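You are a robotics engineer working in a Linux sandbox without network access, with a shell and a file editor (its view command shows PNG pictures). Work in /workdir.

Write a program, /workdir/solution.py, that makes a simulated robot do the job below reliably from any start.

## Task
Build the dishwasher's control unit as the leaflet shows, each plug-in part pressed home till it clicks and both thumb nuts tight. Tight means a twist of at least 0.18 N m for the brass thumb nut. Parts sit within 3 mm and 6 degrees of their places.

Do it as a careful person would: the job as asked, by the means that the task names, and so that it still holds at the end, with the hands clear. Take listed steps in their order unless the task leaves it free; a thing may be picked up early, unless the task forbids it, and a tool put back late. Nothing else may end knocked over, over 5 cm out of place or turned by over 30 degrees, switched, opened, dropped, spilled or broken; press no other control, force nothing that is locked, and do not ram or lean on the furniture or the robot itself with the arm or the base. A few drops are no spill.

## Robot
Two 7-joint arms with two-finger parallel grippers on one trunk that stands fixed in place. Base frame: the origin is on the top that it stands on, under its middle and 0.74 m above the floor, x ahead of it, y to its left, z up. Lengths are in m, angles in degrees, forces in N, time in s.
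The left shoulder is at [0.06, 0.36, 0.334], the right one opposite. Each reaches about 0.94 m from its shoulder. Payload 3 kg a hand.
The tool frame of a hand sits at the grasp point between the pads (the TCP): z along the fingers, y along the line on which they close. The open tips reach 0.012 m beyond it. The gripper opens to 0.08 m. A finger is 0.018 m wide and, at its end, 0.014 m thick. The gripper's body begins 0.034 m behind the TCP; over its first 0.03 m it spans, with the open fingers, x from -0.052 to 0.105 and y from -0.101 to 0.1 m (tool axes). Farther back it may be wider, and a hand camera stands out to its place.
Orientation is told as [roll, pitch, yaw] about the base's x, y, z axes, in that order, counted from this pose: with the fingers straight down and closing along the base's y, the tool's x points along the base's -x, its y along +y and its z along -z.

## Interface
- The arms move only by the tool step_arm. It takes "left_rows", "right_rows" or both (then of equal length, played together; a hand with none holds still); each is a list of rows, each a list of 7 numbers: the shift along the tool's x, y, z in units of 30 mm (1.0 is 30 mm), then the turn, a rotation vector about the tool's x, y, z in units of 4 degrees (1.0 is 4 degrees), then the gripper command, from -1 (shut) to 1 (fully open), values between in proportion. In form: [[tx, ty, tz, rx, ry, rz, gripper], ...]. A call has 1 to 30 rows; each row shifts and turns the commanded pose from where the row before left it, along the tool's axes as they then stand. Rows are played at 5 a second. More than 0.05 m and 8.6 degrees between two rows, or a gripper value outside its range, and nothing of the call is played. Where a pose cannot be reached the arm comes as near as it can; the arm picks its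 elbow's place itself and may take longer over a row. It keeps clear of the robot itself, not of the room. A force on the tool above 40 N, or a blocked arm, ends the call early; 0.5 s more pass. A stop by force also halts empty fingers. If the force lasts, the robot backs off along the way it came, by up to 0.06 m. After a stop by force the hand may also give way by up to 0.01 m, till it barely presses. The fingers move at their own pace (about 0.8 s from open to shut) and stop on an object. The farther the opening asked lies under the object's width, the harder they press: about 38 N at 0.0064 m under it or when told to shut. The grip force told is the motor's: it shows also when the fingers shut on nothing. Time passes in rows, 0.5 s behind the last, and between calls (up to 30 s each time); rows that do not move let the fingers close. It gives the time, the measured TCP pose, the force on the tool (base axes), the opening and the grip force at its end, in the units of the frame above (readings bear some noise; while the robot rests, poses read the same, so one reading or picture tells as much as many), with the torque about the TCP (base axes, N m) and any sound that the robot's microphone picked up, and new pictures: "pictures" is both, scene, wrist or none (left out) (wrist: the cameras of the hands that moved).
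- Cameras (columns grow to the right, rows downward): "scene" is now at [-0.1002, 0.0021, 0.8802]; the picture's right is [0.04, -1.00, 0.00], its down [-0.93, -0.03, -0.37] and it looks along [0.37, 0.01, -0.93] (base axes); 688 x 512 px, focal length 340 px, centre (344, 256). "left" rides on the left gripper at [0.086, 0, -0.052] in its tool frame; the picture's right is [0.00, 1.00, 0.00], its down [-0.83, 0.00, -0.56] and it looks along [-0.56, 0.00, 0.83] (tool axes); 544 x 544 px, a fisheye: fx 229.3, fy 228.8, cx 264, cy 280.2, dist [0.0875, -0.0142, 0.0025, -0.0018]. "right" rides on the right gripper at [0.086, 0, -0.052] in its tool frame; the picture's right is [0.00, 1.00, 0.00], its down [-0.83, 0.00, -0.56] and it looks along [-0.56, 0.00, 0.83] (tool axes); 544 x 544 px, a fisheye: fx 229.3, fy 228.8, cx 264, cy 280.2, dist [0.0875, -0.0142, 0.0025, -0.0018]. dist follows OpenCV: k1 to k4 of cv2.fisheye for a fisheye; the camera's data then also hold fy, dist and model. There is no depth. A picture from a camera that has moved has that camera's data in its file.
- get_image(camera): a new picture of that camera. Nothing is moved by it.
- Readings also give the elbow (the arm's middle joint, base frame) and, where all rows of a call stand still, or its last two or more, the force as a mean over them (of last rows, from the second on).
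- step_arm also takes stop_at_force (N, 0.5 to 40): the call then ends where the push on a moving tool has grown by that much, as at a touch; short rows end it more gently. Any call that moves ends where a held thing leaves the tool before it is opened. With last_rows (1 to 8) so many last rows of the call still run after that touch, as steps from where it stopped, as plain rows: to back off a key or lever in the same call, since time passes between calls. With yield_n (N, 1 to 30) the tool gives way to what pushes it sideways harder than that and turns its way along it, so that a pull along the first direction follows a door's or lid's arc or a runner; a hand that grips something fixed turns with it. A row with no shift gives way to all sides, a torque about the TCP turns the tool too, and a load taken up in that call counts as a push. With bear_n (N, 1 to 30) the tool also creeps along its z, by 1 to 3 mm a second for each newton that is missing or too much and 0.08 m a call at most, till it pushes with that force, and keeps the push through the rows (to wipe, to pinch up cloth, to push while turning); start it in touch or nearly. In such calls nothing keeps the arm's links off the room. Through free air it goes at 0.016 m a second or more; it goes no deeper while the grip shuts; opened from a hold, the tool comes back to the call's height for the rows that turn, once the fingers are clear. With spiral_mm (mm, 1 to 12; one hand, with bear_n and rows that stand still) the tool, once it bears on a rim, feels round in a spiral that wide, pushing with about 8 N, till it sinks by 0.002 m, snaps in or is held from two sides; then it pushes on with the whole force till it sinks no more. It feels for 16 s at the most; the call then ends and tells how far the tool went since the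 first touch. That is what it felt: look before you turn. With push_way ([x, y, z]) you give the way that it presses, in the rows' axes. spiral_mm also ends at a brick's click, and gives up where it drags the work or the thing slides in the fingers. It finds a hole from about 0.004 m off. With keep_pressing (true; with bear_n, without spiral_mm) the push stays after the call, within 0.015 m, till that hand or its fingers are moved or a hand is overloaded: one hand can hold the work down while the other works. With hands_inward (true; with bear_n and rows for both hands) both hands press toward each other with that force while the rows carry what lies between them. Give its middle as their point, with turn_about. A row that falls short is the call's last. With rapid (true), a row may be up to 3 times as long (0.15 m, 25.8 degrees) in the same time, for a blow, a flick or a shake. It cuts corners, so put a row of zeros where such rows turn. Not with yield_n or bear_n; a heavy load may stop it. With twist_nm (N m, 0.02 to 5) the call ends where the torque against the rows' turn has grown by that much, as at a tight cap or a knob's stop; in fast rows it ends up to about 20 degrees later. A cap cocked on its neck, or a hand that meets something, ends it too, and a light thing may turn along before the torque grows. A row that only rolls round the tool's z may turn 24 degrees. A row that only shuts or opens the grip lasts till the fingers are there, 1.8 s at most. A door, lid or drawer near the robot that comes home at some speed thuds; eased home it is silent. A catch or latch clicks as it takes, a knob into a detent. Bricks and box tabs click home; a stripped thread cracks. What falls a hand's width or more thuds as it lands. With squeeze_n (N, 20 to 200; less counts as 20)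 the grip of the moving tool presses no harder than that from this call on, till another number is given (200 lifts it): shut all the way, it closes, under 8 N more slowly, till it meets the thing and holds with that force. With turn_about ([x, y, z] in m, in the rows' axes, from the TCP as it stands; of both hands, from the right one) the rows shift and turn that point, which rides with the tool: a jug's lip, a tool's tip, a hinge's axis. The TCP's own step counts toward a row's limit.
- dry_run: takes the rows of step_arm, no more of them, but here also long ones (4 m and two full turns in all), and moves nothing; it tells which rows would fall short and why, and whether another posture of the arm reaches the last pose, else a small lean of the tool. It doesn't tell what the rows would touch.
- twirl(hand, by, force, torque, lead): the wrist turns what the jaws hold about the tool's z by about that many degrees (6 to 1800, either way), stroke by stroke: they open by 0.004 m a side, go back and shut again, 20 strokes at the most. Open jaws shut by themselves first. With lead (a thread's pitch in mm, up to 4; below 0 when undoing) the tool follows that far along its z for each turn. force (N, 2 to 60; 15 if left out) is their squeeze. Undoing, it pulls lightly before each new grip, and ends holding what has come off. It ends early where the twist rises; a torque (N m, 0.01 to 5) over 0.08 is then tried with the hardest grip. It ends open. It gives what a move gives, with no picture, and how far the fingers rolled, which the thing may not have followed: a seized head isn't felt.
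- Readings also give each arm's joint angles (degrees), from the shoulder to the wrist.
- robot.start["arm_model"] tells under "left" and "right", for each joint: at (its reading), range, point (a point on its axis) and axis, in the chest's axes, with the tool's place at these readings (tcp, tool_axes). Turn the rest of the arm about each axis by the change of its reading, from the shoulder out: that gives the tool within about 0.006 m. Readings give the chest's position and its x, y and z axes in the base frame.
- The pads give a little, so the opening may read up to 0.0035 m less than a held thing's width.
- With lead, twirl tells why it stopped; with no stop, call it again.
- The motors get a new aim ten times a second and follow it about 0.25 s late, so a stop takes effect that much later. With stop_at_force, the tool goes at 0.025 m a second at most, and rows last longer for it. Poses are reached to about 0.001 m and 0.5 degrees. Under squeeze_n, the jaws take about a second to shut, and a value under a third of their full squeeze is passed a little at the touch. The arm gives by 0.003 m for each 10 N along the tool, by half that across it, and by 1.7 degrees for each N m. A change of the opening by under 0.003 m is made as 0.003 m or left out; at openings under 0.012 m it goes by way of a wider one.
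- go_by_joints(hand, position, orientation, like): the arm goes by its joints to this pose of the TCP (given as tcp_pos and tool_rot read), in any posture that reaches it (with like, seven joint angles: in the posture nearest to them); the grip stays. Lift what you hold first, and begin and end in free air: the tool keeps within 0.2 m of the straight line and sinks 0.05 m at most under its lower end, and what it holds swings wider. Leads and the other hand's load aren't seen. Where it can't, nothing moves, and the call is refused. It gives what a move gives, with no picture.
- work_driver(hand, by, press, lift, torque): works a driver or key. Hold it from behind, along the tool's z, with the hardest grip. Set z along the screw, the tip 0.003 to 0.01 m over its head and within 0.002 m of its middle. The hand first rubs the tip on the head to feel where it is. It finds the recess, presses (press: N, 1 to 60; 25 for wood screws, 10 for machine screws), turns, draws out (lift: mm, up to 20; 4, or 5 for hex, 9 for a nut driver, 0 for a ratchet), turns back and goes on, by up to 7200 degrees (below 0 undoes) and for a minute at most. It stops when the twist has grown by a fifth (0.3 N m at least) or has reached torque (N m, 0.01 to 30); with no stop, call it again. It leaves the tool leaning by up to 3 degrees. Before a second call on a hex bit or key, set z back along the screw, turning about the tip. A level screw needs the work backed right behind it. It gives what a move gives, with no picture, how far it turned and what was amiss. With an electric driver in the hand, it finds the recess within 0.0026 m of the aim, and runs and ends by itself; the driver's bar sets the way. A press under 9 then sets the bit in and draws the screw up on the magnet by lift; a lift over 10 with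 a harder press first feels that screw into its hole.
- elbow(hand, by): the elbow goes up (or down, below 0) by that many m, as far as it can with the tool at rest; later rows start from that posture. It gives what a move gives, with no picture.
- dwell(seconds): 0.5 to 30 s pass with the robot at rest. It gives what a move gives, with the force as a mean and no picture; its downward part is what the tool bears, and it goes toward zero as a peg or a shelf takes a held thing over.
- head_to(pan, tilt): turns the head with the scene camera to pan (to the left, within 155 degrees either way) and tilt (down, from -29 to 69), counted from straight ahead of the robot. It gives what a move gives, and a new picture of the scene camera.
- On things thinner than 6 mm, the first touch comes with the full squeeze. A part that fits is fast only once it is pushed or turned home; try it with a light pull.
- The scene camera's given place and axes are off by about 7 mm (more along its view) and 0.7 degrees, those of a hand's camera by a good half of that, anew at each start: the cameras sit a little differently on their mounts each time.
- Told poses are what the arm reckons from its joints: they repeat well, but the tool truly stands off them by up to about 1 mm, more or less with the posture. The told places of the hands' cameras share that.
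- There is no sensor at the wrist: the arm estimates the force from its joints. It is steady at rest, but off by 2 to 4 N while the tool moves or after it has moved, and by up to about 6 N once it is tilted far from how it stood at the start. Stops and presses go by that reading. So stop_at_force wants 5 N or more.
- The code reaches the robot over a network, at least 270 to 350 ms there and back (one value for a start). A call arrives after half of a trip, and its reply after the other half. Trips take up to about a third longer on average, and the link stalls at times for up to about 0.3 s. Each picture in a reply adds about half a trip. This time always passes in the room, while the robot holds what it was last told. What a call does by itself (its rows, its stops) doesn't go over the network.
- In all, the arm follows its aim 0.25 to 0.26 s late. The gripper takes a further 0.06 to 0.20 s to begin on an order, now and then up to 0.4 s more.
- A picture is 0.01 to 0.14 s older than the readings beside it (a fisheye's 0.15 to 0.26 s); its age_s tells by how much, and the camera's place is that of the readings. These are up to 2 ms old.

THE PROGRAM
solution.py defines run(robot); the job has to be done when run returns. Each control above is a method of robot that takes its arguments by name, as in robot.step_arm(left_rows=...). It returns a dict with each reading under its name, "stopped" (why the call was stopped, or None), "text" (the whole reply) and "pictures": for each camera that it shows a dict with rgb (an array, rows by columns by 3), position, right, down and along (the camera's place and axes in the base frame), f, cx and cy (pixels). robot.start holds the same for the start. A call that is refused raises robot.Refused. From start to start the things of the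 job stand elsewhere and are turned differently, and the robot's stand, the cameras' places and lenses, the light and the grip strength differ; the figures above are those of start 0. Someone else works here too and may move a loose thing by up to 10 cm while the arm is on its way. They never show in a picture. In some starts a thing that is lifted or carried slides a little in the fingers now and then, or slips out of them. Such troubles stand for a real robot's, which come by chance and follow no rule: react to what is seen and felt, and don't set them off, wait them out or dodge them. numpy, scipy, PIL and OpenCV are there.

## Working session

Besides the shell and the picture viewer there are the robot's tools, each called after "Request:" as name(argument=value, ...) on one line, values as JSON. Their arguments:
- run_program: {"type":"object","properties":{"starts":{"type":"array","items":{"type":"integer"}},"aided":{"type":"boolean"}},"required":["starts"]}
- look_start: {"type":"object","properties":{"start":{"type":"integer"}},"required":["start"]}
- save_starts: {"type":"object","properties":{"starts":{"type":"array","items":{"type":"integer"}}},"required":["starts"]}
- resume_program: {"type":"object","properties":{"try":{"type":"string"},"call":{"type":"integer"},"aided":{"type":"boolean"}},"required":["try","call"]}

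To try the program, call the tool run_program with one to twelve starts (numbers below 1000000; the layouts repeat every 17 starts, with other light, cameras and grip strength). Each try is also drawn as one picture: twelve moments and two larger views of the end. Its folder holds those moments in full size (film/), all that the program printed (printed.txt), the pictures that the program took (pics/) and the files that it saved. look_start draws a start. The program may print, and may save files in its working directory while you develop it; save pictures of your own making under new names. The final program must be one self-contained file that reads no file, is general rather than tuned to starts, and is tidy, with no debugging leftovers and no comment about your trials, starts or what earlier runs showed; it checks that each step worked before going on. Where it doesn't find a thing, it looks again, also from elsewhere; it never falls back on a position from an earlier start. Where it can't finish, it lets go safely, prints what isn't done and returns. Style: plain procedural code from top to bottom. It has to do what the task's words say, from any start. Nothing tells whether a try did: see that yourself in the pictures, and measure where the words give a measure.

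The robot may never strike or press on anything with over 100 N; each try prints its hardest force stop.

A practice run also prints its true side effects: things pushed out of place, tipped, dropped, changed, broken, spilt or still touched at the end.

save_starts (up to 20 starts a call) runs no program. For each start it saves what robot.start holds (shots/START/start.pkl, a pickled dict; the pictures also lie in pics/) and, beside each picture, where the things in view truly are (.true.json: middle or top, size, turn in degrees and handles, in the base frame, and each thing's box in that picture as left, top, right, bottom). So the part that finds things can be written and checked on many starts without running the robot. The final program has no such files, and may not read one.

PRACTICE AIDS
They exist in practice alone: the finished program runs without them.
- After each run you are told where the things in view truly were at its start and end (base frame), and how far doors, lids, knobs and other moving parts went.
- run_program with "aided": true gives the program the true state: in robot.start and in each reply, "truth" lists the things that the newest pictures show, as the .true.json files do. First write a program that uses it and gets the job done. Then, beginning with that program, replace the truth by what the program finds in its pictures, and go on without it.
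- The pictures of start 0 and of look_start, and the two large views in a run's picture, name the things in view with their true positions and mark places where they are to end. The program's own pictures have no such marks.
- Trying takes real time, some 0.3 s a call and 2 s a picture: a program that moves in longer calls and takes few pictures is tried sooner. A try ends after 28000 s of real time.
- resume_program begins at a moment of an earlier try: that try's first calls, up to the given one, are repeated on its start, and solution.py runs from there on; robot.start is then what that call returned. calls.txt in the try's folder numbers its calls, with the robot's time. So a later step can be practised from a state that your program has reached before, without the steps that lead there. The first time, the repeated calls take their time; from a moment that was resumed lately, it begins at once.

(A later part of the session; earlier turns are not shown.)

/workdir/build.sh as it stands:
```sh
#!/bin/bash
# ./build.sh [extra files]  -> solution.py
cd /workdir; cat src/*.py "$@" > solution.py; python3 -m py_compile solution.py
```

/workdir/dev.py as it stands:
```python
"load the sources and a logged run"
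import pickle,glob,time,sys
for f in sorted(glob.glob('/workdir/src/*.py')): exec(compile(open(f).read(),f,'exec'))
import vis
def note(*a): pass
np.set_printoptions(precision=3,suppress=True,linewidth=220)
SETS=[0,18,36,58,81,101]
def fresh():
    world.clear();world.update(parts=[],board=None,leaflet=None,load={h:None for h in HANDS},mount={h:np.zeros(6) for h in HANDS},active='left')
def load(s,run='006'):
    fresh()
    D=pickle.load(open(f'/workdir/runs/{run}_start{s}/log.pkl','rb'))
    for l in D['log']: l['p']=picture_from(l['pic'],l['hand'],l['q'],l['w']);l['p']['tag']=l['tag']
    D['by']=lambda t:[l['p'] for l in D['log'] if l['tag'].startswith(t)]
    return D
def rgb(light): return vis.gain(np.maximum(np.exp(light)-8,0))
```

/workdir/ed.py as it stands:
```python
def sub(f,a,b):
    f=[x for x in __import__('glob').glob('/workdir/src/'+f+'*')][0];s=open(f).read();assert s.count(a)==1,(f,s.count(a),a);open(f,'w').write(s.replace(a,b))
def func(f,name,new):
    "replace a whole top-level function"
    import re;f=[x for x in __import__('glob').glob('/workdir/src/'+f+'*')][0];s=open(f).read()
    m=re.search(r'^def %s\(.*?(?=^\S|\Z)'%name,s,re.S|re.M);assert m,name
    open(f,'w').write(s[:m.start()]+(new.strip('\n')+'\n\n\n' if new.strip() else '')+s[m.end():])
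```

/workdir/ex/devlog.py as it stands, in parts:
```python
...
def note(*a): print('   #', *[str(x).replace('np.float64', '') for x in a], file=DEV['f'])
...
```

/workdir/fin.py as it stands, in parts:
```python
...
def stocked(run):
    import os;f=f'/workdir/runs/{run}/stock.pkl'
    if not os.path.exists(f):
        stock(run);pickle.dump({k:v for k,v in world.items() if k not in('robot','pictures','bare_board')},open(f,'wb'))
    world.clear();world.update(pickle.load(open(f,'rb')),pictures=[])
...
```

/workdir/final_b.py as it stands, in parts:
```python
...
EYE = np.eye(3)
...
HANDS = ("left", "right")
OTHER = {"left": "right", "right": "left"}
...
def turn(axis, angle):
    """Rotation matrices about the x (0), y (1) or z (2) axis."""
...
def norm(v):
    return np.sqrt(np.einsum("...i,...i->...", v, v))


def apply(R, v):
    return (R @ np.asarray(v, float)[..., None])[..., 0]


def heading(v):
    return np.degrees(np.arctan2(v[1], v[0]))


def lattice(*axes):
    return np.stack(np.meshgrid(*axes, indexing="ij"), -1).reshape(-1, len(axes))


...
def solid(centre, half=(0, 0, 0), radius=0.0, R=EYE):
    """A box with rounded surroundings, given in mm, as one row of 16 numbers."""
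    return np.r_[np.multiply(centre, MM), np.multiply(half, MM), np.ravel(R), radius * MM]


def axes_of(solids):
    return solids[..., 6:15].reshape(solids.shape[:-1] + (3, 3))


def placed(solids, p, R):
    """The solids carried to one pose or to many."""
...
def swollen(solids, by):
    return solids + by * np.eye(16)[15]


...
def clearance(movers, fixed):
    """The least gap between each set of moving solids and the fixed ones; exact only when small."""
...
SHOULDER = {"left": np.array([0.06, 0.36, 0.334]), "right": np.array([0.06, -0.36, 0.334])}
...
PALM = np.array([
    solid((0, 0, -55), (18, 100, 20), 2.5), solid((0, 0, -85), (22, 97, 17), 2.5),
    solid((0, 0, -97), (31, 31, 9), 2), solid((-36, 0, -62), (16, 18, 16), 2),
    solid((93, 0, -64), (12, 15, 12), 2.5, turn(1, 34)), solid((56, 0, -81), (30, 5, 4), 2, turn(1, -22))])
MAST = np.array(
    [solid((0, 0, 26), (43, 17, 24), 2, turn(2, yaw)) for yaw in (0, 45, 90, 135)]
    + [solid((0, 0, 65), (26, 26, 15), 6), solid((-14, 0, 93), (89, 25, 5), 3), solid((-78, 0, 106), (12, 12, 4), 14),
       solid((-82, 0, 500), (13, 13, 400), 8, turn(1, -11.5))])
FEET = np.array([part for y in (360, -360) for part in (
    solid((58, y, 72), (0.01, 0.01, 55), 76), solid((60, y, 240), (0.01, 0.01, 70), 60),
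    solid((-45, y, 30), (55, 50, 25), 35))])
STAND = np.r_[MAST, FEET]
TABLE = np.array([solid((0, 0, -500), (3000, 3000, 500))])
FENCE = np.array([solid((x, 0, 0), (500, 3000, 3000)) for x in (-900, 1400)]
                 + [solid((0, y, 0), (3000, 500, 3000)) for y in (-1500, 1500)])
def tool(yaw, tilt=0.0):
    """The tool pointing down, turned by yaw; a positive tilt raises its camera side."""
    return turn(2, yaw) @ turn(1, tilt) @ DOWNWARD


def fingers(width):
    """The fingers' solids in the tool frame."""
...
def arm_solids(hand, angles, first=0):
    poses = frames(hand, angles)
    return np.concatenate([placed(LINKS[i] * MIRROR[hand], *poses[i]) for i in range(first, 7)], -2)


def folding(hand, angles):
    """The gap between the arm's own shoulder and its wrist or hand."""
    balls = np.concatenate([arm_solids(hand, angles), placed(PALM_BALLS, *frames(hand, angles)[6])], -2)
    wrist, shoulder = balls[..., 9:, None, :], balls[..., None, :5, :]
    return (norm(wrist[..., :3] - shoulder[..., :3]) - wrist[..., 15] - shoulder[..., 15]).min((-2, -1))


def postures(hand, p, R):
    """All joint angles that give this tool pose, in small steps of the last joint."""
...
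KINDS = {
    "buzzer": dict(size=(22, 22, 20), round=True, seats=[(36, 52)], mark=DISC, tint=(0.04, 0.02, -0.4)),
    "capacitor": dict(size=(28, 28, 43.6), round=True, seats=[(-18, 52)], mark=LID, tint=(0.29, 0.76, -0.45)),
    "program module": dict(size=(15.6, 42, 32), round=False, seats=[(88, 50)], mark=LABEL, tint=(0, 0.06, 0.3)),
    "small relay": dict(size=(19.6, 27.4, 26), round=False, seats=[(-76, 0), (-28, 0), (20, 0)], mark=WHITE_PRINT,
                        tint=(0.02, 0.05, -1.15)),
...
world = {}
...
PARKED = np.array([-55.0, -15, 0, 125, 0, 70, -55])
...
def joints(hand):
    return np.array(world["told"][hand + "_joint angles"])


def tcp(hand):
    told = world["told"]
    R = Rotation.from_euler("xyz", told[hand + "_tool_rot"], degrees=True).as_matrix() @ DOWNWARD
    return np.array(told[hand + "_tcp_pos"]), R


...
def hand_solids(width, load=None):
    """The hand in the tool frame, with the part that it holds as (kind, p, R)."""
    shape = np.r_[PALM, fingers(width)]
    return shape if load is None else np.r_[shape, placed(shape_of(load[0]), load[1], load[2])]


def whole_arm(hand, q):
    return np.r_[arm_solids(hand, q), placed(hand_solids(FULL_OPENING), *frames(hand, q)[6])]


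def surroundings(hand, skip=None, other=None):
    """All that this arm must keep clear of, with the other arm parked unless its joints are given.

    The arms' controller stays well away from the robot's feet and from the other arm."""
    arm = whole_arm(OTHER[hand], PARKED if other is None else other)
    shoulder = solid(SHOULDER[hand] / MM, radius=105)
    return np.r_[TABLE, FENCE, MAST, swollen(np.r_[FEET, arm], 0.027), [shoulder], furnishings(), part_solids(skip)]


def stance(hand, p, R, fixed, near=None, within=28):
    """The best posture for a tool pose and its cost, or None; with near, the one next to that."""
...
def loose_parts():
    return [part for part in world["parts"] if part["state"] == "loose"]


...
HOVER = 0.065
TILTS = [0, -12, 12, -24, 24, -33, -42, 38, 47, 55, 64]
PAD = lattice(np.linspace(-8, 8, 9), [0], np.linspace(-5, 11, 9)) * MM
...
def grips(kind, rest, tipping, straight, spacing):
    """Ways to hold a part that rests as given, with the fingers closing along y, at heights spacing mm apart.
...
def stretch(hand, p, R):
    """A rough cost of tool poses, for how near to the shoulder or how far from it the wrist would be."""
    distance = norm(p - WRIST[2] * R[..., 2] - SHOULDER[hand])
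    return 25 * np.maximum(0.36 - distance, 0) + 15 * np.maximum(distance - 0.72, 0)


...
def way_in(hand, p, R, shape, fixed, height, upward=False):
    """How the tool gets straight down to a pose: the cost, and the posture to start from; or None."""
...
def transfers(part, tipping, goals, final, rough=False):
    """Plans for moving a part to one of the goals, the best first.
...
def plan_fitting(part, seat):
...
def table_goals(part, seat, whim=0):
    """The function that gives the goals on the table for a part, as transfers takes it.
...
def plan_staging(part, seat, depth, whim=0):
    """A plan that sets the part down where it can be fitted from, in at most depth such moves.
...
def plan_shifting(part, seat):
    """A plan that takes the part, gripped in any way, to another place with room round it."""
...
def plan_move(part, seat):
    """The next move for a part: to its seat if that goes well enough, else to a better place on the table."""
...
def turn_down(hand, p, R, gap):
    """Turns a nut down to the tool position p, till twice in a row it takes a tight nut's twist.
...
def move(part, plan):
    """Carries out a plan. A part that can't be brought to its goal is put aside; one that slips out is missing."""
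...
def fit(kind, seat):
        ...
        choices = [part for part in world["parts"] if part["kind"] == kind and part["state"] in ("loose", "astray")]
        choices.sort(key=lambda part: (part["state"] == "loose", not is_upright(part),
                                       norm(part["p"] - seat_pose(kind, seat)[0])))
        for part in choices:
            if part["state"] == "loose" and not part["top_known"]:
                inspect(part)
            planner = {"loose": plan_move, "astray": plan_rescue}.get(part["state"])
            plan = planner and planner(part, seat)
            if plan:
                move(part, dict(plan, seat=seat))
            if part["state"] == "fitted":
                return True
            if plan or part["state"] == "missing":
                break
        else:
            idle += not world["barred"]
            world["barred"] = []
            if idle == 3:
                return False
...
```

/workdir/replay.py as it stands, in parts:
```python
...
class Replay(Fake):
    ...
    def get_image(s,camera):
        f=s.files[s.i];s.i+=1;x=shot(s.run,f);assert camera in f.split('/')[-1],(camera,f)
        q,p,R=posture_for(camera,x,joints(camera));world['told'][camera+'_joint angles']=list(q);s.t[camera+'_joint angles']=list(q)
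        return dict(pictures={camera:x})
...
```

View /workdir/v/a.png

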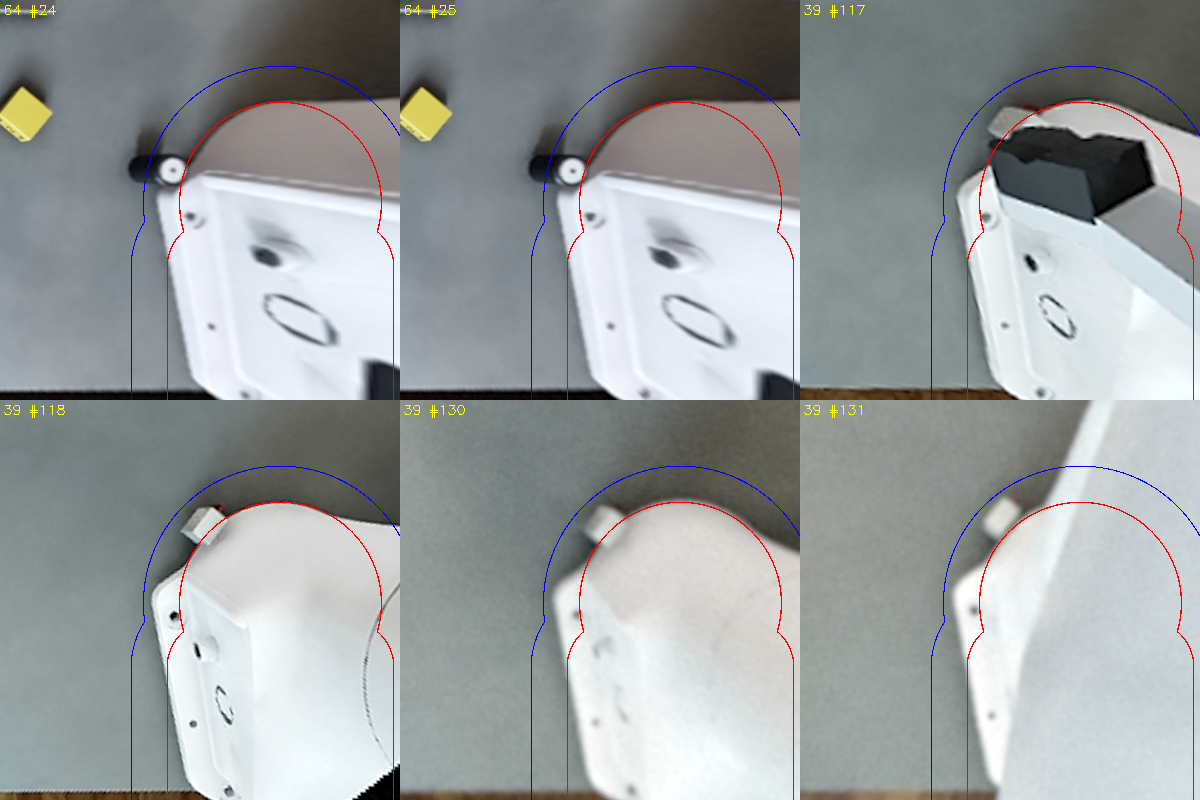

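```bash
cd /workdir; export OMP_NUM_THREADS=1; cp -r src src_025; cat ed.py; cat > fix7.py <<'E'
from ed import *
sub('20','''    solid((-45, y, 30), (55, 50, 25), 35))])
''','''    solid((-45, y, 30), (55, 50, 25), 35), solid((12, y, 5), (40, 82, 0.01), 12))])
# The room round the feet that the arms' controller keeps clear; only the finger tips get in under it.
FEET_ROOM = np.array([part for y in (360, -360) for part in (
    solid((58, y, 108), (0.01, 0.01, 19), 103), solid((60, y, 240), (0.01, 0.01, 70), 87),
    solid((-45, y, 60), (55, 50, 0.01), 62))])
''')
sub('40','''    arm = whole_arm(OTHER[hand], PARKED if other is None else other)
''','''    arm = swollen(whole_arm(OTHER[hand], PARKED if other is None else other), 0.027)
''')
sub('40','np.r_[TABLE, FENCE, MAST, swollen(np.r_[FEET, arm], 0.027), [shoulder],','np.r_[TABLE, FENCE, STAND, FEET_ROOM, arm, [shoulder],')
E
python3 fix7.py; cat > a3.py <<'E'
exec(open('/workdir/fin.py').read())
run='025_start64';stocked(run)
part=world['parts'][0];seat=world['steps'][0][1];t=time.time()
def pp(pl):
    if not pl: print(None);return
    p,R=pl['grasp'];print(pl['hand'],pl['final'],pl['rough'],round(pl['cost'],1),'p',p,'z',R[:,2].round(2),'x',R[:,0].round(2),pl['load'][1],'fing',clearance(placed(fingers(pl['gap']),p,R),FEET).round(3),'palm',clearance(placed(PALM,p,R),FEET).round(3),'%.1fs'%(time.time()-t))
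for d in ([0,0,0],[-.002,-.002,0],[.001,.002,0]):
    part['p']=np.array([.082,-.256,.01])+d
    pp(plan_fitting(part,seat));pp(plan_staging(part,seat,2));pp(plan_shifting(part,seat))
print(KINDS['buzzer'])
E
python3 a3.py
```

```text
def sub(f,a,b):
    f=[x for x in __import__('glob').glob('/workdir/src/'+f+'*')][0];s=open(f).read();assert s.count(a)==1,(f,s.count(a),a);open(f,'w').write(s.replace(a,b))
def func(f,name,new):
    "replace a whole top-level function"
    import re;f=[x for x in __import__('glob').glob('/workdir/src/'+f+'*')][0];s=open(f).read()
    m=re.search(r'^def %s\(.*?(?=^\S|\Z)'%name,s,re.S|re.M);assert m,name
    open(f,'w').write(s[:m.start()]+(new.strip('\n')+'\n\n\n' if new.strip() else '')+s[m.end():])
None
None
None
None
None
None
None
None
None
{'size': (22, 22, 20), 'round': True, 'seats': [(36, 52)], 'mark': {'on': (4, 5), 'off': (9.3,), 'proud': 0, 'gain': (0.3, 0.3, 0.3), 'base': 0}, 'tint': (0.04, 0.02, -0.4)}
```

```bash
cd /workdir; export OMP_NUM_THREADS=1; cat > a3.py <<'E'
exec(open('/workdir/fin.py').read())
run='025_start64';stocked(run)
part=world['parts'][0];seat=world['steps'][0][1];t=time.time()
part['p']=np.array([.082,-.256,.01])
c,off,T=grips('buzzer',EYE,0,False,1.5)
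tilt=np.degrees(np.arctan2(-T[:,0,2],-T[:,2,2])).round()
for tl in np.unique(tilt):
    best=None
    for g in np.flatnonzero(tilt==tl):
        yaws=np.arange(0,360,5);p=part['p']+apply(turn(2,yaws),off[g]);R=turn(2,yaws)@T[g]
        a=clearance(placed(PALM,p,R),FEET);f=clearance(placed(fingers(.03),p,R),FEET);z=clearance(placed(hand_solids(.03),p,R),FEET_ROOM);zf=clearance(placed(fingers(.03),p,R),FEET_ROOM)
        i=a.argmax()
        if best is None or a[i]>best[0]: best=(a[i],f[i],z[i],zf[i],yaws[i],off[g],c[g],[ (h,stretch(h,p[i],R[i]).round(1),len(postures(h,p[i],R[i])),(stance(h,p[i],R[i],surroundings(h,part)) or [0,None])[1]) for h in HANDS])
    print(tl,(tilt==tl).sum(),np.round(best[:4],3),*best[4:])
E
python3 a3.py
```

```text
-33.0 25 [ 0.019  0.012 -0.008  0.019] 255 [-0.009 -0.     0.009] 4.216834473307899 [('left', np.float64(0.0), 208, np.float64(3.412000374961037)), ('right', np.float64(2.3), 0, None)]
-24.0 25 [ 0.009  0.013 -0.018  0.017] 255 [-0.009 -0.     0.009] 3.7670237327535214 [('left', np.float64(0.0), 121, None), ('right', np.float64(3.1), 34, None)]
-12.0 25 [-0.008  0.011 -0.033  0.011] 255 [-0.005 -0.     0.005] 1.598327498463794 [('left', np.float64(0.0), 70, None), ('right', np.float64(4.2), 36, None)]
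-0.0 27 [-0.016  0.001 -0.043 -0.016] 215 [-0.005 -0.     0.007] 0.48900000000000005 [('left', np.float64(0.0), 67, None), ('right', np.float64(5.1), 0, None)]
12.0 25 [-0.015  0.003 -0.042 -0.014] 30 [0.005 0.    0.007] 1.3514797879440834 [('left', np.float64(0.0), 32, None), ('right', np.float64(4.4), 36, None)]
24.0 25 [-0.009  0.005 -0.036 -0.009] 25 [0.009 0.    0.009] 3.767023732753522 [('left', np.float64(0.0), 55, None), ('right', np.float64(3.5), 46, None)]
38.0 25 [-0.004  0.003 -0.029 -0.006] 20 [0.009 0.    0.009] 4.4267127350866105 [('left', np.float64(0.0), 77, np.float64(1.5547778989071632)), ('right', np.float64(2.5), 0, None)]
47.0 24 [ 0.009  0.016 -0.018  0.016] 75 [0.009 0.    0.013] 5.881693268609508 [('left', np.float64(0.0), 112, np.float64(5.385010703880669)), ('right', np.float64(1.1), 43, np.float64(5.809734366811054))]
55.0 15 [ 0.024  0.017 -0.003  0.015] 75 [0.009 0.    0.013] 6.343339638920254 [('left', np.float64(0.0), 80, np.float64(5.860394739628489)), ('right', np.float64(0.4), 82, np.float64(2.0235356248372813))]
```

```bash
cd /workdir; export OMP_NUM_THREADS=1; cat > a4.py <<'E'
exec(open('/workdir/dev.py').read())
out=sum((pickle.load(open(f,'rb')) for f in glob.glob('runs/*/probe.pkl')),[])
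g=lattice(*[np.linspace(-1,1,n) for n in (7,31,7)])
rows=[]
for o in out:
    if o['name']=='mast' or o['why'].startswith('X'): continue
    c=SHOULDER['left' if o['name']=='other' else 'right']
    Q=postures('right',o['p'],o['R'])
    if not len(Q): continue
    q=Q[norm(Q-o['q']).argmin()]
    arm=clearance(arm_solids('right',q,2),FEET);fo=folding('right',Q).max()
    best=[]
    for k,s in enumerate(placed(PALM,o['p'],o['R'])):
        P=s[:3]+(g*s[3:6])@axes_of(s).T;r=norm((P-c)[:,:2])-s[15];i=(r+.1*P[:,2]).argmin();best.append((r[i],k,P[i,2],heading(P[i]-c)))
    r,k,z,b=min(best,key=lambda x:x[0]+.1*x[2])
    if arm>.03 and (fo>.03) and abs(b)<95: rows.append((k,r*1000,z*1000,b,o['name']=='own',np.degrees(np.arccos(-o['R'][2,2]))*np.sign(o['R'][2,0]),norm((o['p']-c)[:2])*1000))
rows=np.array(rows);print('solid r z bearing own tilt tcp_r')
for k in np.unique(rows[:,0]):
    R=rows[rows[:,0]==k];R=R[np.argsort(R[:,2])]
    print(int(k),len(R),' '.join('r%d/z%d/b%d/t%d'%(x[1],x[2],x[3],x[5]) for x in R[::max(1,len(R)//22)]))
E
python3 a4.py
```

```text
solid r z bearing own tilt tcp_r
0 114 r98/z27/b18/t44 r99/z38/b57/t51 r90/z45/b-50/t49 r90/z49/b-37/t0 r92/z50/b-15/t0 r105/z50/b-57/t0 r100/z50/b-71/t0 r94/z50/b-1/t0 r97/z50/b54/t0 r93/z51/b-22/t-30 r99/z51/b71/t-6 r88/z52/b-19/t28 r91/z54/b-1/t-20 r101/z54/b-64/t14 r100/z57/b-12/t21 r96/z58/b-18/t0 r98/z60/b-58/t0 r94/z61/b-4/t0 r98/z64/b-29/t1 r96/z68/b77/t4 r102/z71/b-62/t43 r95/z77/b78/t29 r97/z106/b-31/t0
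1 15 r87/z59/b-42/t53 r93/z60/b-9/t59 r93/z69/b-74/t46 r99/z80/b-25/t39 r93/z90/b18/t39 r94/z98/b-44/t41 r95/z101/b11/t37 r103/z101/b22/t-21 r84/z103/b-63/t-22 r91/z107/b33/t27 r86/z108/b-49/t-26 r96/z115/b-54/t24 r85/z122/b13/t-17 r97/z126/b-74/t-9 r89/z135/b-26/t-11
3 7 r98/z61/b-65/t0 r97/z72/b-60/t0 r97/z80/b-1/t-29 r99/z88/b-54/t-13 r96/z94/b-4/t-30 r98/z95/b-22/t-34 r98/z116/b-33/t-26
4 51 r97/z48/b-32/t-13 r97/z60/b66/t-13 r98/z68/b-16/t-11 r95/z74/b-79/t0 r92/z74/b-17/t0 r91/z75/b10/t0 r91/z75/b-20/t0 r96/z75/b-37/t0 r96/z75/b67/t0 r95/z78/b-14/t0 r95/z81/b3/t0 r98/z89/b44/t1 r96/z96/b-51/t1 r93/z98/b-90/t13 r92/z102/b-15/t9 r95/z106/b-82/t0 r99/z123/b-14/t57 r93/z125/b47/t33 r89/z131/b-53/t51 r108/z132/b37/t57 r96/z134/b-67/t42 r86/z136/b-56/t46 r95/z140/b92/t0 r95/z148/b52/t42 r99/z152/b-65/t49 r97/z163/b45/t47
```

```bash
cd /workdir; export OMP_NUM_THREADS=1; cat > fix7.py <<'E'
from ed import *
sub('70','TILTS = [0, -12, 12, -24, 24, -33, -42, 38, 47, 55, 64]','TILTS = [0, -12, 12, -24, 24, -33, -39, -44, 38, 47, 55, 60, 64]')
sub('20','(0.01, 0.01, 19), 103)','(0.01, 0.01, 19), 101)')
E
python3 fix7.py; cat > a3.py <<'E'
exec(open('/workdir/fin.py').read())
run='025_start64';stocked(run)
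part=world['parts'][0];seat=world['steps'][0][1];t=time.time()
def pp(pl):
    if not pl: print(None);return
    p,R=pl['grasp'];print(pl['hand'],pl['final'],pl['rough'],round(pl['cost'],1),'p',p,'z',R[:,2].round(2),'x',R[:,0].round(2),pl['load'][1],'fing',clearance(placed(fingers(pl['gap']),p,R),FEET).round(3),'palm',clearance(placed(PALM,p,R),FEET).round(3),'%.1fs'%(time.time()-t),pl['goal'][0])
for d in ([0,0,0],[-.002,-.002,0],[.001,.002,0],[0,-.005,0]):
    part['p']=np.array([.082,-.256,.01])+d
    pp(plan_move(part,seat));pp(plan_shifting(part,seat))
E
python3 a3.py; cat t5.py
```

```text
None
None
None
None
None
None
None
None
"plan the whole job offline on the layouts"
exec(open('dev.py').read())
import json
NAMES={'round buzzer':'buzzer','capacitor can':'capacitor','program module':'program module','small relay':'small relay','heater relay':'heater relay','yellow fuse plug':'yellow fuse','red fuse plug':'red fuse','blue jumper':'blue jumper','white jumper':'white jumper','spacer post':'spacer','splash guard':'guard','brass thumb nut':'thumb nut'}
LEAF={0:.08,1:-.02,2:.03,3:-.02,4:.08,5:.08,6:0,7:-.02,8:-.02,9:.08,10:-.02,11:-.02,12:-.02,13:-.01,14:-.08,15:-.02}
from fake import Fake
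def setup(n):
    fresh();f=Fake(globals(),n);T=[]
    for x in sum([json.load(open(p))['things'] for p in glob.glob(f'shots/{n}/pics/*.true.json')],[]):
        if not any(x['centre']==y['centre'] for y in T): T.append(x)
    world.update(robot=f,told=dict(f.start),grip={h:1.0 for h in HANDS},barred=[],leaflet=np.array([.519,LEAF[n],0] if n<16 else [.381,.067,45]))
    for h in HANDS: world['told'].update(f.put(h,PARKED))
    world['aim']={h:tcp(h) for h in HANDS}
    for x in T:
        c=np.array(x['centre'])
        if 'board' in x['name']: world['board']=np.r_[c[:2],x['yaw']]
        elif x['name'] in NAMES:
            k=NAMES[x['name']];rest=turn(1,90 if 'jumper' in k else -90) if x['tilt']>45 else EYE
            (p,),(R,)=resting(k,rest,np.array([[*c[:2],x['yaw']]]))
            if 'jumper' in k: p=p-R[:,2]*.0045
            world['parts'].append(dict(kind=k,p=p,R=R,margin=1.5,state='loose',home=p))
if __name__=='__main__':
  for n in map(int,sys.argv[1:]):
    setup(n);t=time.time();out=[]
    for k in KINDS:
        for seat in KINDS[k]['seats']:
            pt=next((p for p in loose_parts() if p['kind']==k),None)
            if pt is None:
                p,R=seat_pose(k,seat);world['parts'].append(dict(kind=k,p=p,R=R,margin=.3,state='fitted'));continue
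            txt=k[:3]+':'
            for _ in range(5):
                pl=plan_move(pt,seat)
                if pl is None: txt+='FAIL';pt['p'],pt['R']=seat_pose(k,seat);break
                h=pl['hand'];ok=travel(h,pl['before']);pt['state']='held';world['load'][h]=pl['load'];world['told'][h+'_grip_width']=pl['width']
                world['robot'].t[h+'_grip_width']=pl['width']
                ok2=swing(h,pl['after']);world['load'][h]=None;pt['state']='loose'
                txt+='%s%s%.1f%s%s '%(h[0],'F' if pl['final'] else 'T' if abs((pl['goal'][1].T@UP)@(pt['R'].T@UP))<.5 else 'M',pl['cost'],'' if ok else '!a','' if ok2 else '!b')
                pt['p'],pt['R']=pl['goal']
                if pl['final']: break
            pt.update(state='fitted',margin=.3);out.append(txt.strip())
    print(n,round(time.time()-t),'s',' | '.join(out),flush=True)
```

```bash
cd /workdir; export OMP_NUM_THREADS=1; cat > a3.py <<'E'
exec(open('/workdir/fin.py').read())
run='025_start64';stocked(run)
part=world['parts'][0];seat=world['steps'][0][1];t=time.time()
part['p']=np.array([.082,-.256,.01])
c,off,T=grips('buzzer',EYE,0,False,1.5)
tilt=np.degrees(np.arctan2(-T[:,0,2],-T[:,2,2])).round()
for g in np.flatnonzero((tilt>54)|(tilt<-30)):
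  for yaw in (60,75,90,240,255,270):
    p=part['p']+turn(2,yaw)@off[g];R=turn(2,yaw)@T[g]
    zr=clearance(placed(hand_solids(.03),p,R),FEET_ROOM)
    if zr>0:
        o=[]
        for h in HANDS:
            fx=surroundings(h,part);m=placed(hand_solids(.03),p,R)
            gaps=[clearance(m,f[None]) for f in fx];k=int(np.argmin(gaps[1:]))+1
            o+=[h,round(float(gaps[k]),3),fx[k,:3].round(2),(stance(h,p,R,fx) or [0,None])[1],way_in(h,p,R,hand_solids(.03),fx,HOVER) is not None]
        print(tilt[g],off[g],c[g].round(1),yaw,zr.round(4),*o)
E
python3 a3.py | head -40
```

```text
60.0 [0.005 0.    0.016] 6.5 75 0.0043 left -0.006 [ 0.12 -0.16  0.01] 7.153329794651094 False right -0.006 [ 0.12 -0.16  0.01] 2.1244046348182164 False
60.0 [0.005 0.    0.016] 6.5 90 0.0016 left -0.001 [ 0.12 -0.16  0.01] None False right -0.001 [ 0.12 -0.16  0.01] None False
```

```bash
cd /workdir; export OMP_NUM_THREADS=1; grep -n "def part_solids" -A14 src/30_things.py; sed -n 175,244p src/60_parts.py; grep -n "WORK_AREA =" src/*; cat > fix7.py <<'E'
from ed import *
func('70','plan_shifting','''
def plan_shifting(part, seat, shunned=None):
    """A plan that takes the part, gripped in any way, to another place with room round it, far from a shunned one."""
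    def goals(rest):
        rows = everywhere(rest)
        rows = rows[norm(rows[:, :2] - part["p"][:2]) > 0.05]
        return rows if shunned is None else rows[norm(rows[:, :2] - shunned[:2]) > 0.18]

    everywhere = table_goals(part, seat, 1)
    return next(iter(transfers(part, 0, goals, False, True)), None)


def plan_clearing(part, seat):
    """A neighbour that is in the way of every grasp of the part, and a plan that takes it away; or None."""
    others = [other for other in loose_parts() if other is not part and norm(other["p"] - part["p"]) < 0.18]
    others.sort(key=lambda other: norm(other["p"] - part["p"]))
    for group in [[other] for other in others] + [others] * (len(others) > 1):
        for other in group:
            other["state"] = "held"
        helps = plan_shifting(part, seat)
        for other in group:
            other["state"] = "loose"
        for other in group if helps else []:
            plan = plan_shifting(other, seat, part["p"])
            if plan:
                return other, plan
    return None
''')
sub('80','''            if plan:
                move(part, dict(plan, seat=seat))
''','''            moved = part
            if planner and not plan and part["state"] != "fitted":
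                moved, plan = plan_clearing(part, seat) or (part, None)
            if plan:
                move(moved, dict(plan, seat=seat))
''')
E
python3 fix7.py; cat > a3.py <<'E'
exec(open('/workdir/fin.py').read())
run='025_start64';stocked(run)
part=world['parts'][0];seat=world['steps'][0][1];t=time.time()
def pp(pl):
    if not pl: print(None);return
    p,R=pl['grasp'];print(pl['hand'],pl['final'],pl['rough'],round(pl['cost'],1),'p',p,'z',R[:,2].round(2),'x',R[:,0].round(2),pl['load'][1],'fing',clearance(placed(fingers(pl['gap']),p,R),FEET).round(3),'palm',clearance(placed(PALM,p,R),FEET).round(3),'%.1fs'%(time.time()-t),pl['goal'][0])
for d in ([0,0,0],[-.002,-.002,0],[.001,.002,0],[0,-.005,0]):
    part['p']=np.array([.082,-.256,.01])+d
    r=plan_clearing(part,seat);print(d,r and r[0]['kind'])
    if r:
        pp(r[1]);was=r[0]['p'],r[0]['R'];r[0]['p'],r[0]['R']=r[1]['goal'];pp(plan_move(part,seat));r[0]['p'],r[0]['R']=was
E
python3 a3.py
```

```text
104:def part_solids(skip=None):
105-    shapes = [placed(shape_of(part["kind"], part["margin"]), part["p"], part["R"]) for part in world["parts"]
106-              if part is not skip and part["state"] in ("loose", "astray", "fitted")]
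107-    return np.concatenate(shapes + [np.zeros((0, 16))])
108-
109-
                    spot, strength = fit_spot(kind, RESTS[rest], np.array(spot), best[:4], 0.0045)
                    (p,), (R,) = resting(kind, RESTS[rest], spot[None])
                    found.append((match + 0.4 * strength - 0.1 * miss + 0.2 * (kind == "capacitor"), kind, p, R))
    return sorted(found, key=lambda sighting: -sighting[0])


def proved_empty(places):
    """Whether the fingers have twice shut on nothing at these places."""
    return (norm(places[..., None, :] - np.reshape(world["empty"], (-1, 3))) < 0.018).sum(-1) >= 2


def is_wanted(kind, p, R):
    """Whether a part of this kind is missing, and nothing speaks against its being at this place."""
    return (any(part["kind"] == kind for part in missing_parts()) and not proved_empty(p)
            and clearance(placed(shape_of(kind, 0), p, R), np.r_[part_solids(), furnishings()]) > -0.007)


def adopt(found, since):
    """Gives the clear sightings to the parts that are missing; one that didn't fall is still the same way up."""
    for merit, kind, p, R in found:
        if merit > 0.88 and is_wanted(kind, p, R):
            part = min((part for part in missing_parts() if part["kind"] == kind),
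                       key=lambda part: norm(part.get("p", p + UP) - p))
            if "R" in part and not part["fell"] and R[:, 2] @ part["R"][:, 2] < -0.7:
                R = R @ OVER
            part.update(state="loose", p=p, R=R, margin=3.0, top_known=KINDS[kind]["mark"] is None, trust=0,
                        since=since, sought=False, fell=False)
            part.setdefault("home", p)
            note("found", kind, p, R[:, 2].round(1), round(merit, 2))


def look_alikes(kind, R):
    """The ways a part may rest that are hard to tell from this one, which comes first."""
    yaw = heading(R[:, abs(R[2]).argmin()] if not KINDS[kind]["round"] else R[:, 2])
    yaws = np.arange(0, 180, 20 if KINDS[kind]["round"] and abs(R[2, 2]) > 0.7 else 90) + yaw
    ways = [R]
    for rest in (turn(2, yaw) @ RESTS[name] for name in any_rest(kind) for yaw in yaws):
        same = [abs(rest.T @ way).diagonal()[2 * KINDS[kind]["round"]:].min() > 0.99 for way in ways]
        if abs(extent(kind, rest)[2] - extent(kind, R)[2]) < 0.005 and not any(same):
            ways.append(rest)
    return ways


def read_top(part, pictures):
    """Settles how the part rests and which way its top points, as far as the pictures tell.

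    Its trust speaks for the top that was seen before it was moved. Gives the possible poses, the likeliest first."""
    kind, (spot, believed) = part["kind"], spot_of(part)
    near = [picture for picture in pictures if norm(camera(picture)[0] - part["p"]) < 0.3]
    near = clearest(near, part["p"], 6) if near else []
    others, options = np.r_[part_solids(part), furnishings()], []
    for rest in look_alikes(kind, believed):
        fitted, strength = fit_spot(kind, rest, spot, near or clearest(pictures, part["p"], 4))
        alone = [resting(kind, rest, fit_spot(kind, rest, fitted, [picture], 0.0015)[0][None]) for picture in near]
        (p,), (R,) = resting(kind, rest, fitted[None])
        merit = 2.5 * strength - 0.3 * (abs(p[2] - part["p"][2]) > 0.0003)
        for flip in (EYE, OVER):
            seen, likeness = np.reshape([top_evidence(kind, q[0], S[0] @ flip, picture, others)
                                         for picture, (q, S) in zip(near, alone)], (-1, 2)).T
            marked = seen @ np.interp(likeness, [0.05, 0.3, 0.6, 1], [-0.5, 0, 0.1, 0.5])
            trust = part["trust"] * ((R @ flip)[:, 2] @ believed[:, 2] > 0.8)
            options.append(dict(score=merit + marked + trust, marked=marked, seen=seen.sum(), p=p, R=R @ flip))
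    options.sort(key=lambda option: -option["score"])
    best = options[0]
    rival = next(option for option in options if abs(option["R"].T @ best["R"]).diagonal().min() < 0.8
                 and not KINDS[kind]["round"] or option["R"][:, 2] @ best["R"][:, 2] < 0.8)
    part.update(p=best["p"], R=best["R"], top_known=best["marked"] > 0.3 and best["score"] - rival["score"] > 0.35)
    return options


src/55_board.py:15:WORK_AREA = ((-0.26, 0.78), (-0.7, 0.7))
[0, 0, 0] yellow fuse
left False True 1.7 p [ 0.122 -0.162  0.016] z [ 0.  0. -1.] x [0.66 0.75 0.  ] [0.    0.    0.009] fing 0.105 palm 0.033 2.2s [0.44  0.25  0.006]
right False False 10.0 p [ 0.083 -0.251  0.026] z [-0.22 -0.84 -0.5 ] x [-0.13 -0.48  0.87] [-0.011  0.     0.012] fing 0.016 palm 0.029 4.0s [ 0.29 -0.3   0.01]
[-0.002, -0.002, 0] yellow fuse
left False True 1.7 p [ 0.122 -0.162  0.016] z [ 0.  0. -1.] x [0.66 0.75 0.  ] [0.    0.    0.009] fing 0.105 palm 0.033 6.2s [0.44  0.175 0.006]
right False False 11.2 p [ 0.081 -0.253  0.026] z [-0.22 -0.84 -0.5 ] x [-0.13 -0.48  0.87] [-0.011  0.     0.012] fing 0.014 palm 0.027 7.9s [ 0.29 -0.3   0.01]
[0.001, 0.002, 0] yellow fuse
left False True 1.7 p [ 0.122 -0.162  0.016] z [ 0.  0. -1.] x [0.66 0.75 0.  ] [0.    0.    0.009] fing 0.105 palm 0.033 10.2s [0.44  0.275 0.006]
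right False False 9.3 p [ 0.084 -0.249  0.026] z [-0.22 -0.84 -0.5 ] x [-0.13 -0.48  0.87] [-0.011  0.     0.012] fing 0.018 palm 0.031 12.3s [ 0.29 -0.3   0.01]
[0, -0.005, 0] None
```

```bash
cd /workdir; cat > ex/twirl.py <<'E'

def build():
    h='left';r=world['robot'].r
    p,R=tcp(h);R=tool(heading(-R[:,0]));note('start',p,joints(h),world['told'].get('text','')[:600])
    _c=command
    def cmd(control,**a):
        reply=_c(control,**a)
        note('q',joints(h).round(),reply['stopped'])
        if control=='twirl':
            t=r.get_image(camera='scene').get('truth') or []
            note('TRUE',[(x['name'][:12],x['centre'],x['yaw']) for x in (t['things'] if isinstance(t,dict) else t) if 'nut' in x['name'] or 'board' in x['name']])
        return reply
    globals()['command']=cmd
    turn_down(h,np.r_[p[:2],p[2]-.0065],R,.038)
def withdraw(): pass
E
echo '{"until":1500}' > cfg.json; ./build.sh ex/devlog.py ex/twirl.py
```

```text
(no output)
```

Request:
resume_program(try="025_start49", call=605, aided=true)

```text
start 49: the program ran to its end; ended at 1487 s after 18 calls; force stops 1, the hardest at 40 N; side effects: none; picture: runs/026_start49/film.png
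truly, at the start (base frame, m): control board chassis middle [0.321, -0.001, 0.042], turned -89.0 degrees; spacer post middle [0.153, 0.199, 0.026], turned 119.0 degrees; spacer post middle [0.399, 0.403, 0.026], turned 140.0 degrees; splash guard middle [0.465, -0.02, 0.012], turned -89.0 degrees; small relay middle [0.306, 0.302, 0.01], turned -169.0 degrees; small relay middle [0.395, 0.188, 0.01], turned 70.0 degrees; small relay middle [0.273, 0.361, 0.01], turned 111.0 degrees; heater relay middle [0.176, 0.068, 0.016], turned 122.0 degrees; red fuse plug middle [0.35, -0.305, 0.007], turned -116.0 degrees; yellow fuse plug middle [0.16, -0.138, 0.007], turned 144.0 degrees; white jumper middle [0.204, -0.187, 0.008], turned -13.0 degrees; blue jumper middle [0.402, -0.239, 0.008], turned 71.0 degrees; program module middle [0.474, 0.287, 0.008], turned 179.0 degrees; capacitor can middle [0.128, -0.042, 0.014], turned -157.0 degrees; round buzzer middle [0.246, -0.332, 0.01], turned -157.0 degrees; brass thumb nut middle [0.315, -0.187, 0.007], turned -72.0 degrees
truly, at the end (base frame, m): control board chassis middle [0.318, 0.004, 0.042], turned -88.0 degrees; spacer post middle [0.314, 0.13, 0.038], turned 105.0 degrees; spacer post middle [0.321, -0.121, 0.038], turned 98.0 degrees; splash guard middle [0.317, 0.004, 0.076], turned -88.0 degrees; small relay middle [0.317, 0.033, 0.026], turned 91.0 degrees; small relay middle [0.316, 0.08, 0.026], turned -88.0 degrees; small relay middle [0.318, -0.016, 0.026], turned -89.0 degrees; heater relay middle [0.32, -0.074, 0.028], turned 92.0 degrees; red fuse plug middle [0.265, 0.083, 0.025], turned 91.0 degrees; yellow fuse plug middle [0.267, 0.039, 0.025], turned 92.0 degrees; white jumper middle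 [0.268, -0.023, 0.028], turned 92.0 degrees; blue jumper middle [0.27, -0.071, 0.028], turned 92.0 degrees; program module middle [0.37, -0.082, 0.028], turned -89.0 degrees; capacitor can middle [0.37, 0.024, 0.034], turned -73.0 degrees; round buzzer middle [0.37, -0.03, 0.022], turned -52.0 degrees; brass thumb nut middle [0.314, 0.13, 0.074], turned -78.0 degrees
Not done: buzzer, capacitor, program module, small relay, small relay, small relay, heater relay, yellow fuse, red fuse, blue jumper, white jumper, spacer, spacer, guard, thumb nut, thumb nut
t 1486.6 cpu 1
```

```bash
cd /workdir; cut -c1-420 runs/026_start49/log.txt
```

```text
   # start [0.321 0.124 0.089] [ 31.2   1.3  10.8 164.5  -1.   14.3 -16.5] time_s: 1282.3
left_tcp_pos: [0.3206, 0.1239, 0.0894]
left_tool_rot: [0.0, 0.0, -59.3]
left_force: [1.7, -1.2, 2.0]
left_mean force: [0.41, -0.63, 7.49]
left_wrist_torque: [0.02, 0.03, 0.01]
left_grip_width: 0.0242
left_grip_force: 44.3
left_joint angles: [31.2, 1.3, 10.8, 164.5, -1.0, 14.3, -16.5]
left_elbow: [0.1269, 0.301, 0.6481]
right_tcp_pos: [0.3332, -0.7489, 0.3998]
right_tool_rot: [0.1, -0.2, 0.0]
right_force: [-1.0, -0.5, 0.6]
right_mean force: [-1.04, -0.47, 0.56]
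right_wrist_torque: [0.15, -0.07, 0.02]
right_grip_width: 0.0239
right_grip_force: 0.1
right_joint angles: [-56.3, -14.9
1 1323s twirl l  by=540 lead=1.0 torque=0.28 force=30 p 319.9,125.6,88.4 r 0.1,0.3,-59.7 F 1,-1,1 T 0.00,-0.02,0.00 w 38.4  {'stops so far': '1, the hardest at 40 N', 'fingers rolled': 540.0, 'strokes': 5}
   # q [ 25.   1.  16. 165.  -2.  14. -16.] None
   # TRUE [('control boar', [0.321, -0.001, 0.042], -89.0), ('brass thumb ', [0.32, 0.125, 0.079], 120.0), ('brass thumb ', [0.436, -0.292, 0.007], -154.0)]
   # twirl 1.5 0 [-0.7  1.7  5.5]
2 1325s step_ l (3, -0.05)  p 320.9,124.0,87.2 r -0.2,0.0,-44.3 F 1,-0,1 T -0.15,0.05,-0.12 w 38.4  {'stops so far': '1, the hardest at 40 N'}
   # q [ 26.   2.  16. 164.  -1.  14.  -1.] None
3 1356s twirl l  by=540 lead=1.0 torque=0.28 force=30 p 319.8,125.1,85.3 r 0.1,-0.4,135.8 F 1,-1,2 T -0.03,0.08,0.02 w 39.1  {'stops so far': '1, the hardest at 40 N', 'fingers rolled': 540.0, 'strokes': 4}
   # q [  14.    2.   27.  164.   -4.   14. -180.] None
   # TRUE [('control boar', [0.321, -0.001, 0.042], -89.0), ('brass thumb ', [0.319, 0.125, 0.077], -60.0), ('brass thumb ', [0.436, -0.292, 0.007], -154.0)]
   # twirl 3.0 0 [-0.8  1.2  2.4]
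4 1363s step_ l (30, -0.05)  p 319.4,125.1,85.4 r 0.2,-0.1,-44.1 F 1,-1,2 T 0.04,-0.03,-0.02 w 39.1  {'stops so far': '1, the hardest at 40 N'}
   # q [ 24.   2.  17. 165.  -3.  13.   0.] None
5 1394s twirl l  by=540 lead=1.0 torque=0.28 force=30 p 319.7,125.4,83.9 r 0.4,0.4,135.4 F 1,-1,1 T -0.07,0.03,0.08 w 39.1  {'stops so far': '1, the hardest at 40 N', 'fingers rolled': 540.0, 'strokes': 4}
   # q [   9.    3.   32.  165.   -5.   12. -180.] None
   # TRUE [('control boar', [0.321, -0.001, 0.042], -89.0), ('brass thumb ', [0.319, 0.125, 0.076], 120.0), ('brass thumb ', [0.436, -0.292, 0.007], -154.0)]
   # twirl 4.5 0 [-0.9  1.5  1. ]
6 1399s step_ l (30, -0.05)  p 320.3,124.9,84.1 r 0.1,0.2,55.9 F 1,-2,1 T 0.19,0.01,-0.04 w 39.1  {'left hand out of reach, approached as far as the arm can': 'row 14 (row 14: joint 7 at its end (1 is at the shoulder); short by 0.0 m and 5.0 degrees)', 'stops so far': '1, the hardest at 40 N'}
   # q [ -58.   62.   81.  157.  -85.   60. -209.] None
7 1447s twirl l  by=540 lead=1.0 torque=0.28 force=30 p 319.5,125.5,83.1 r -0.6,-0.2,-124.6 F 0,-1,1 T -0.04,0.05,-0.02 w 39.3  {'stops so far': '1, the hardest at 40 N', 'fingers rolled': 540.0, 'strokes': 5}
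   # q [-46.  22.  75. 160. -57.  26. -43.] None
   # TRUE [('control boar', [0.321, -0.001, 0.042], -89.0), ('brass thumb ', [0.319, 0.125, 0.074], -53.0)]
   # twirl 6.0 0 [-1.1  1.6  0.2]
8 1451s step_ l (14, -0.05)  p 320.3,124.4,82.5 r -0.4,-0.2,-44.4 F 1,-1,0 T 0.03,0.10,0.02 w 39.3  {'stops so far': '1, the hardest at 40 N'}
   # q [-32.   9.  66. 163. -32.  15.  20.] None
9 1465s twirl l  by=540 lead=1.0 torque=0.28 force=30 p 319.0,124.9,82.4 r -0.2,-0.2,-69.4 F 1,-1,1 T 0.03,-0.03,-0.05 w 39.3 STOP: the twist at the wrist rose to the torque asked for {'stops so far': '1, the hardest at 40 N', 'fingers rolled': 21.0, 'strokes': 2}
   # q [-36.  11.  68. 162. -38.  17.  -0.] the twist at the wrist rose to the torque asked for
   # TRUE [('control boar', [0.32, 0.0, 0.042], -89.0), ('brass thumb ', [0.318, 0.126, 0.074], -69.0), ('brass thumb ', [0.436, -0.292, 0.007], -154.0)]
   # twirl 6.1 1 [-1.6  1.  -0.5]
10 1467s step_ l (5, -0.05)  p 320.5,124.6,83.7 r 0.0,0.2,-43.8 F 0,0,0 T -0.12,-0.02,-0.01 w 39.3  {'stops so far': '1, the hardest at 40 N'}
   # q [-31.   8.  66. 163. -29.  16.  19.] None
11 1483s twirl l  by=540 lead=1.0 torque=0.28 force=30 p 314.6,131.3,81.5 r 0.0,0.2,-114.5 F 1,-0,1 T -0.05,0.01,0.02 w 39.3 STOP: the twist at the wrist rose to the torque asked for {'stops so far': '1, the hardest at 40 N', 'fingers rolled': 64.0, 'strokes': 3}
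   # q [-43.  14.  73. 163. -48.  19. -39.] the twist at the wrist rose to the torque asked for
   # TRUE [('control boar', [0.318, 0.004, 0.042], -88.0), ('brass thumb ', [0.314, 0.13, 0.074], -78.0)]
   # twirl 6.2 2 [-6.   7.4 -1.4]
12 1487s step_ l (12, -0.05)  p 320.5,123.7,82.1 r 0.0,0.0,-44.2 F 2,0,2 T -0.13,-0.01,0.11 w 39.3  {'stops so far': '1, the hardest at 40 N'}
   # q [-25.   7.  61. 163. -26.  14.  17.] None
```

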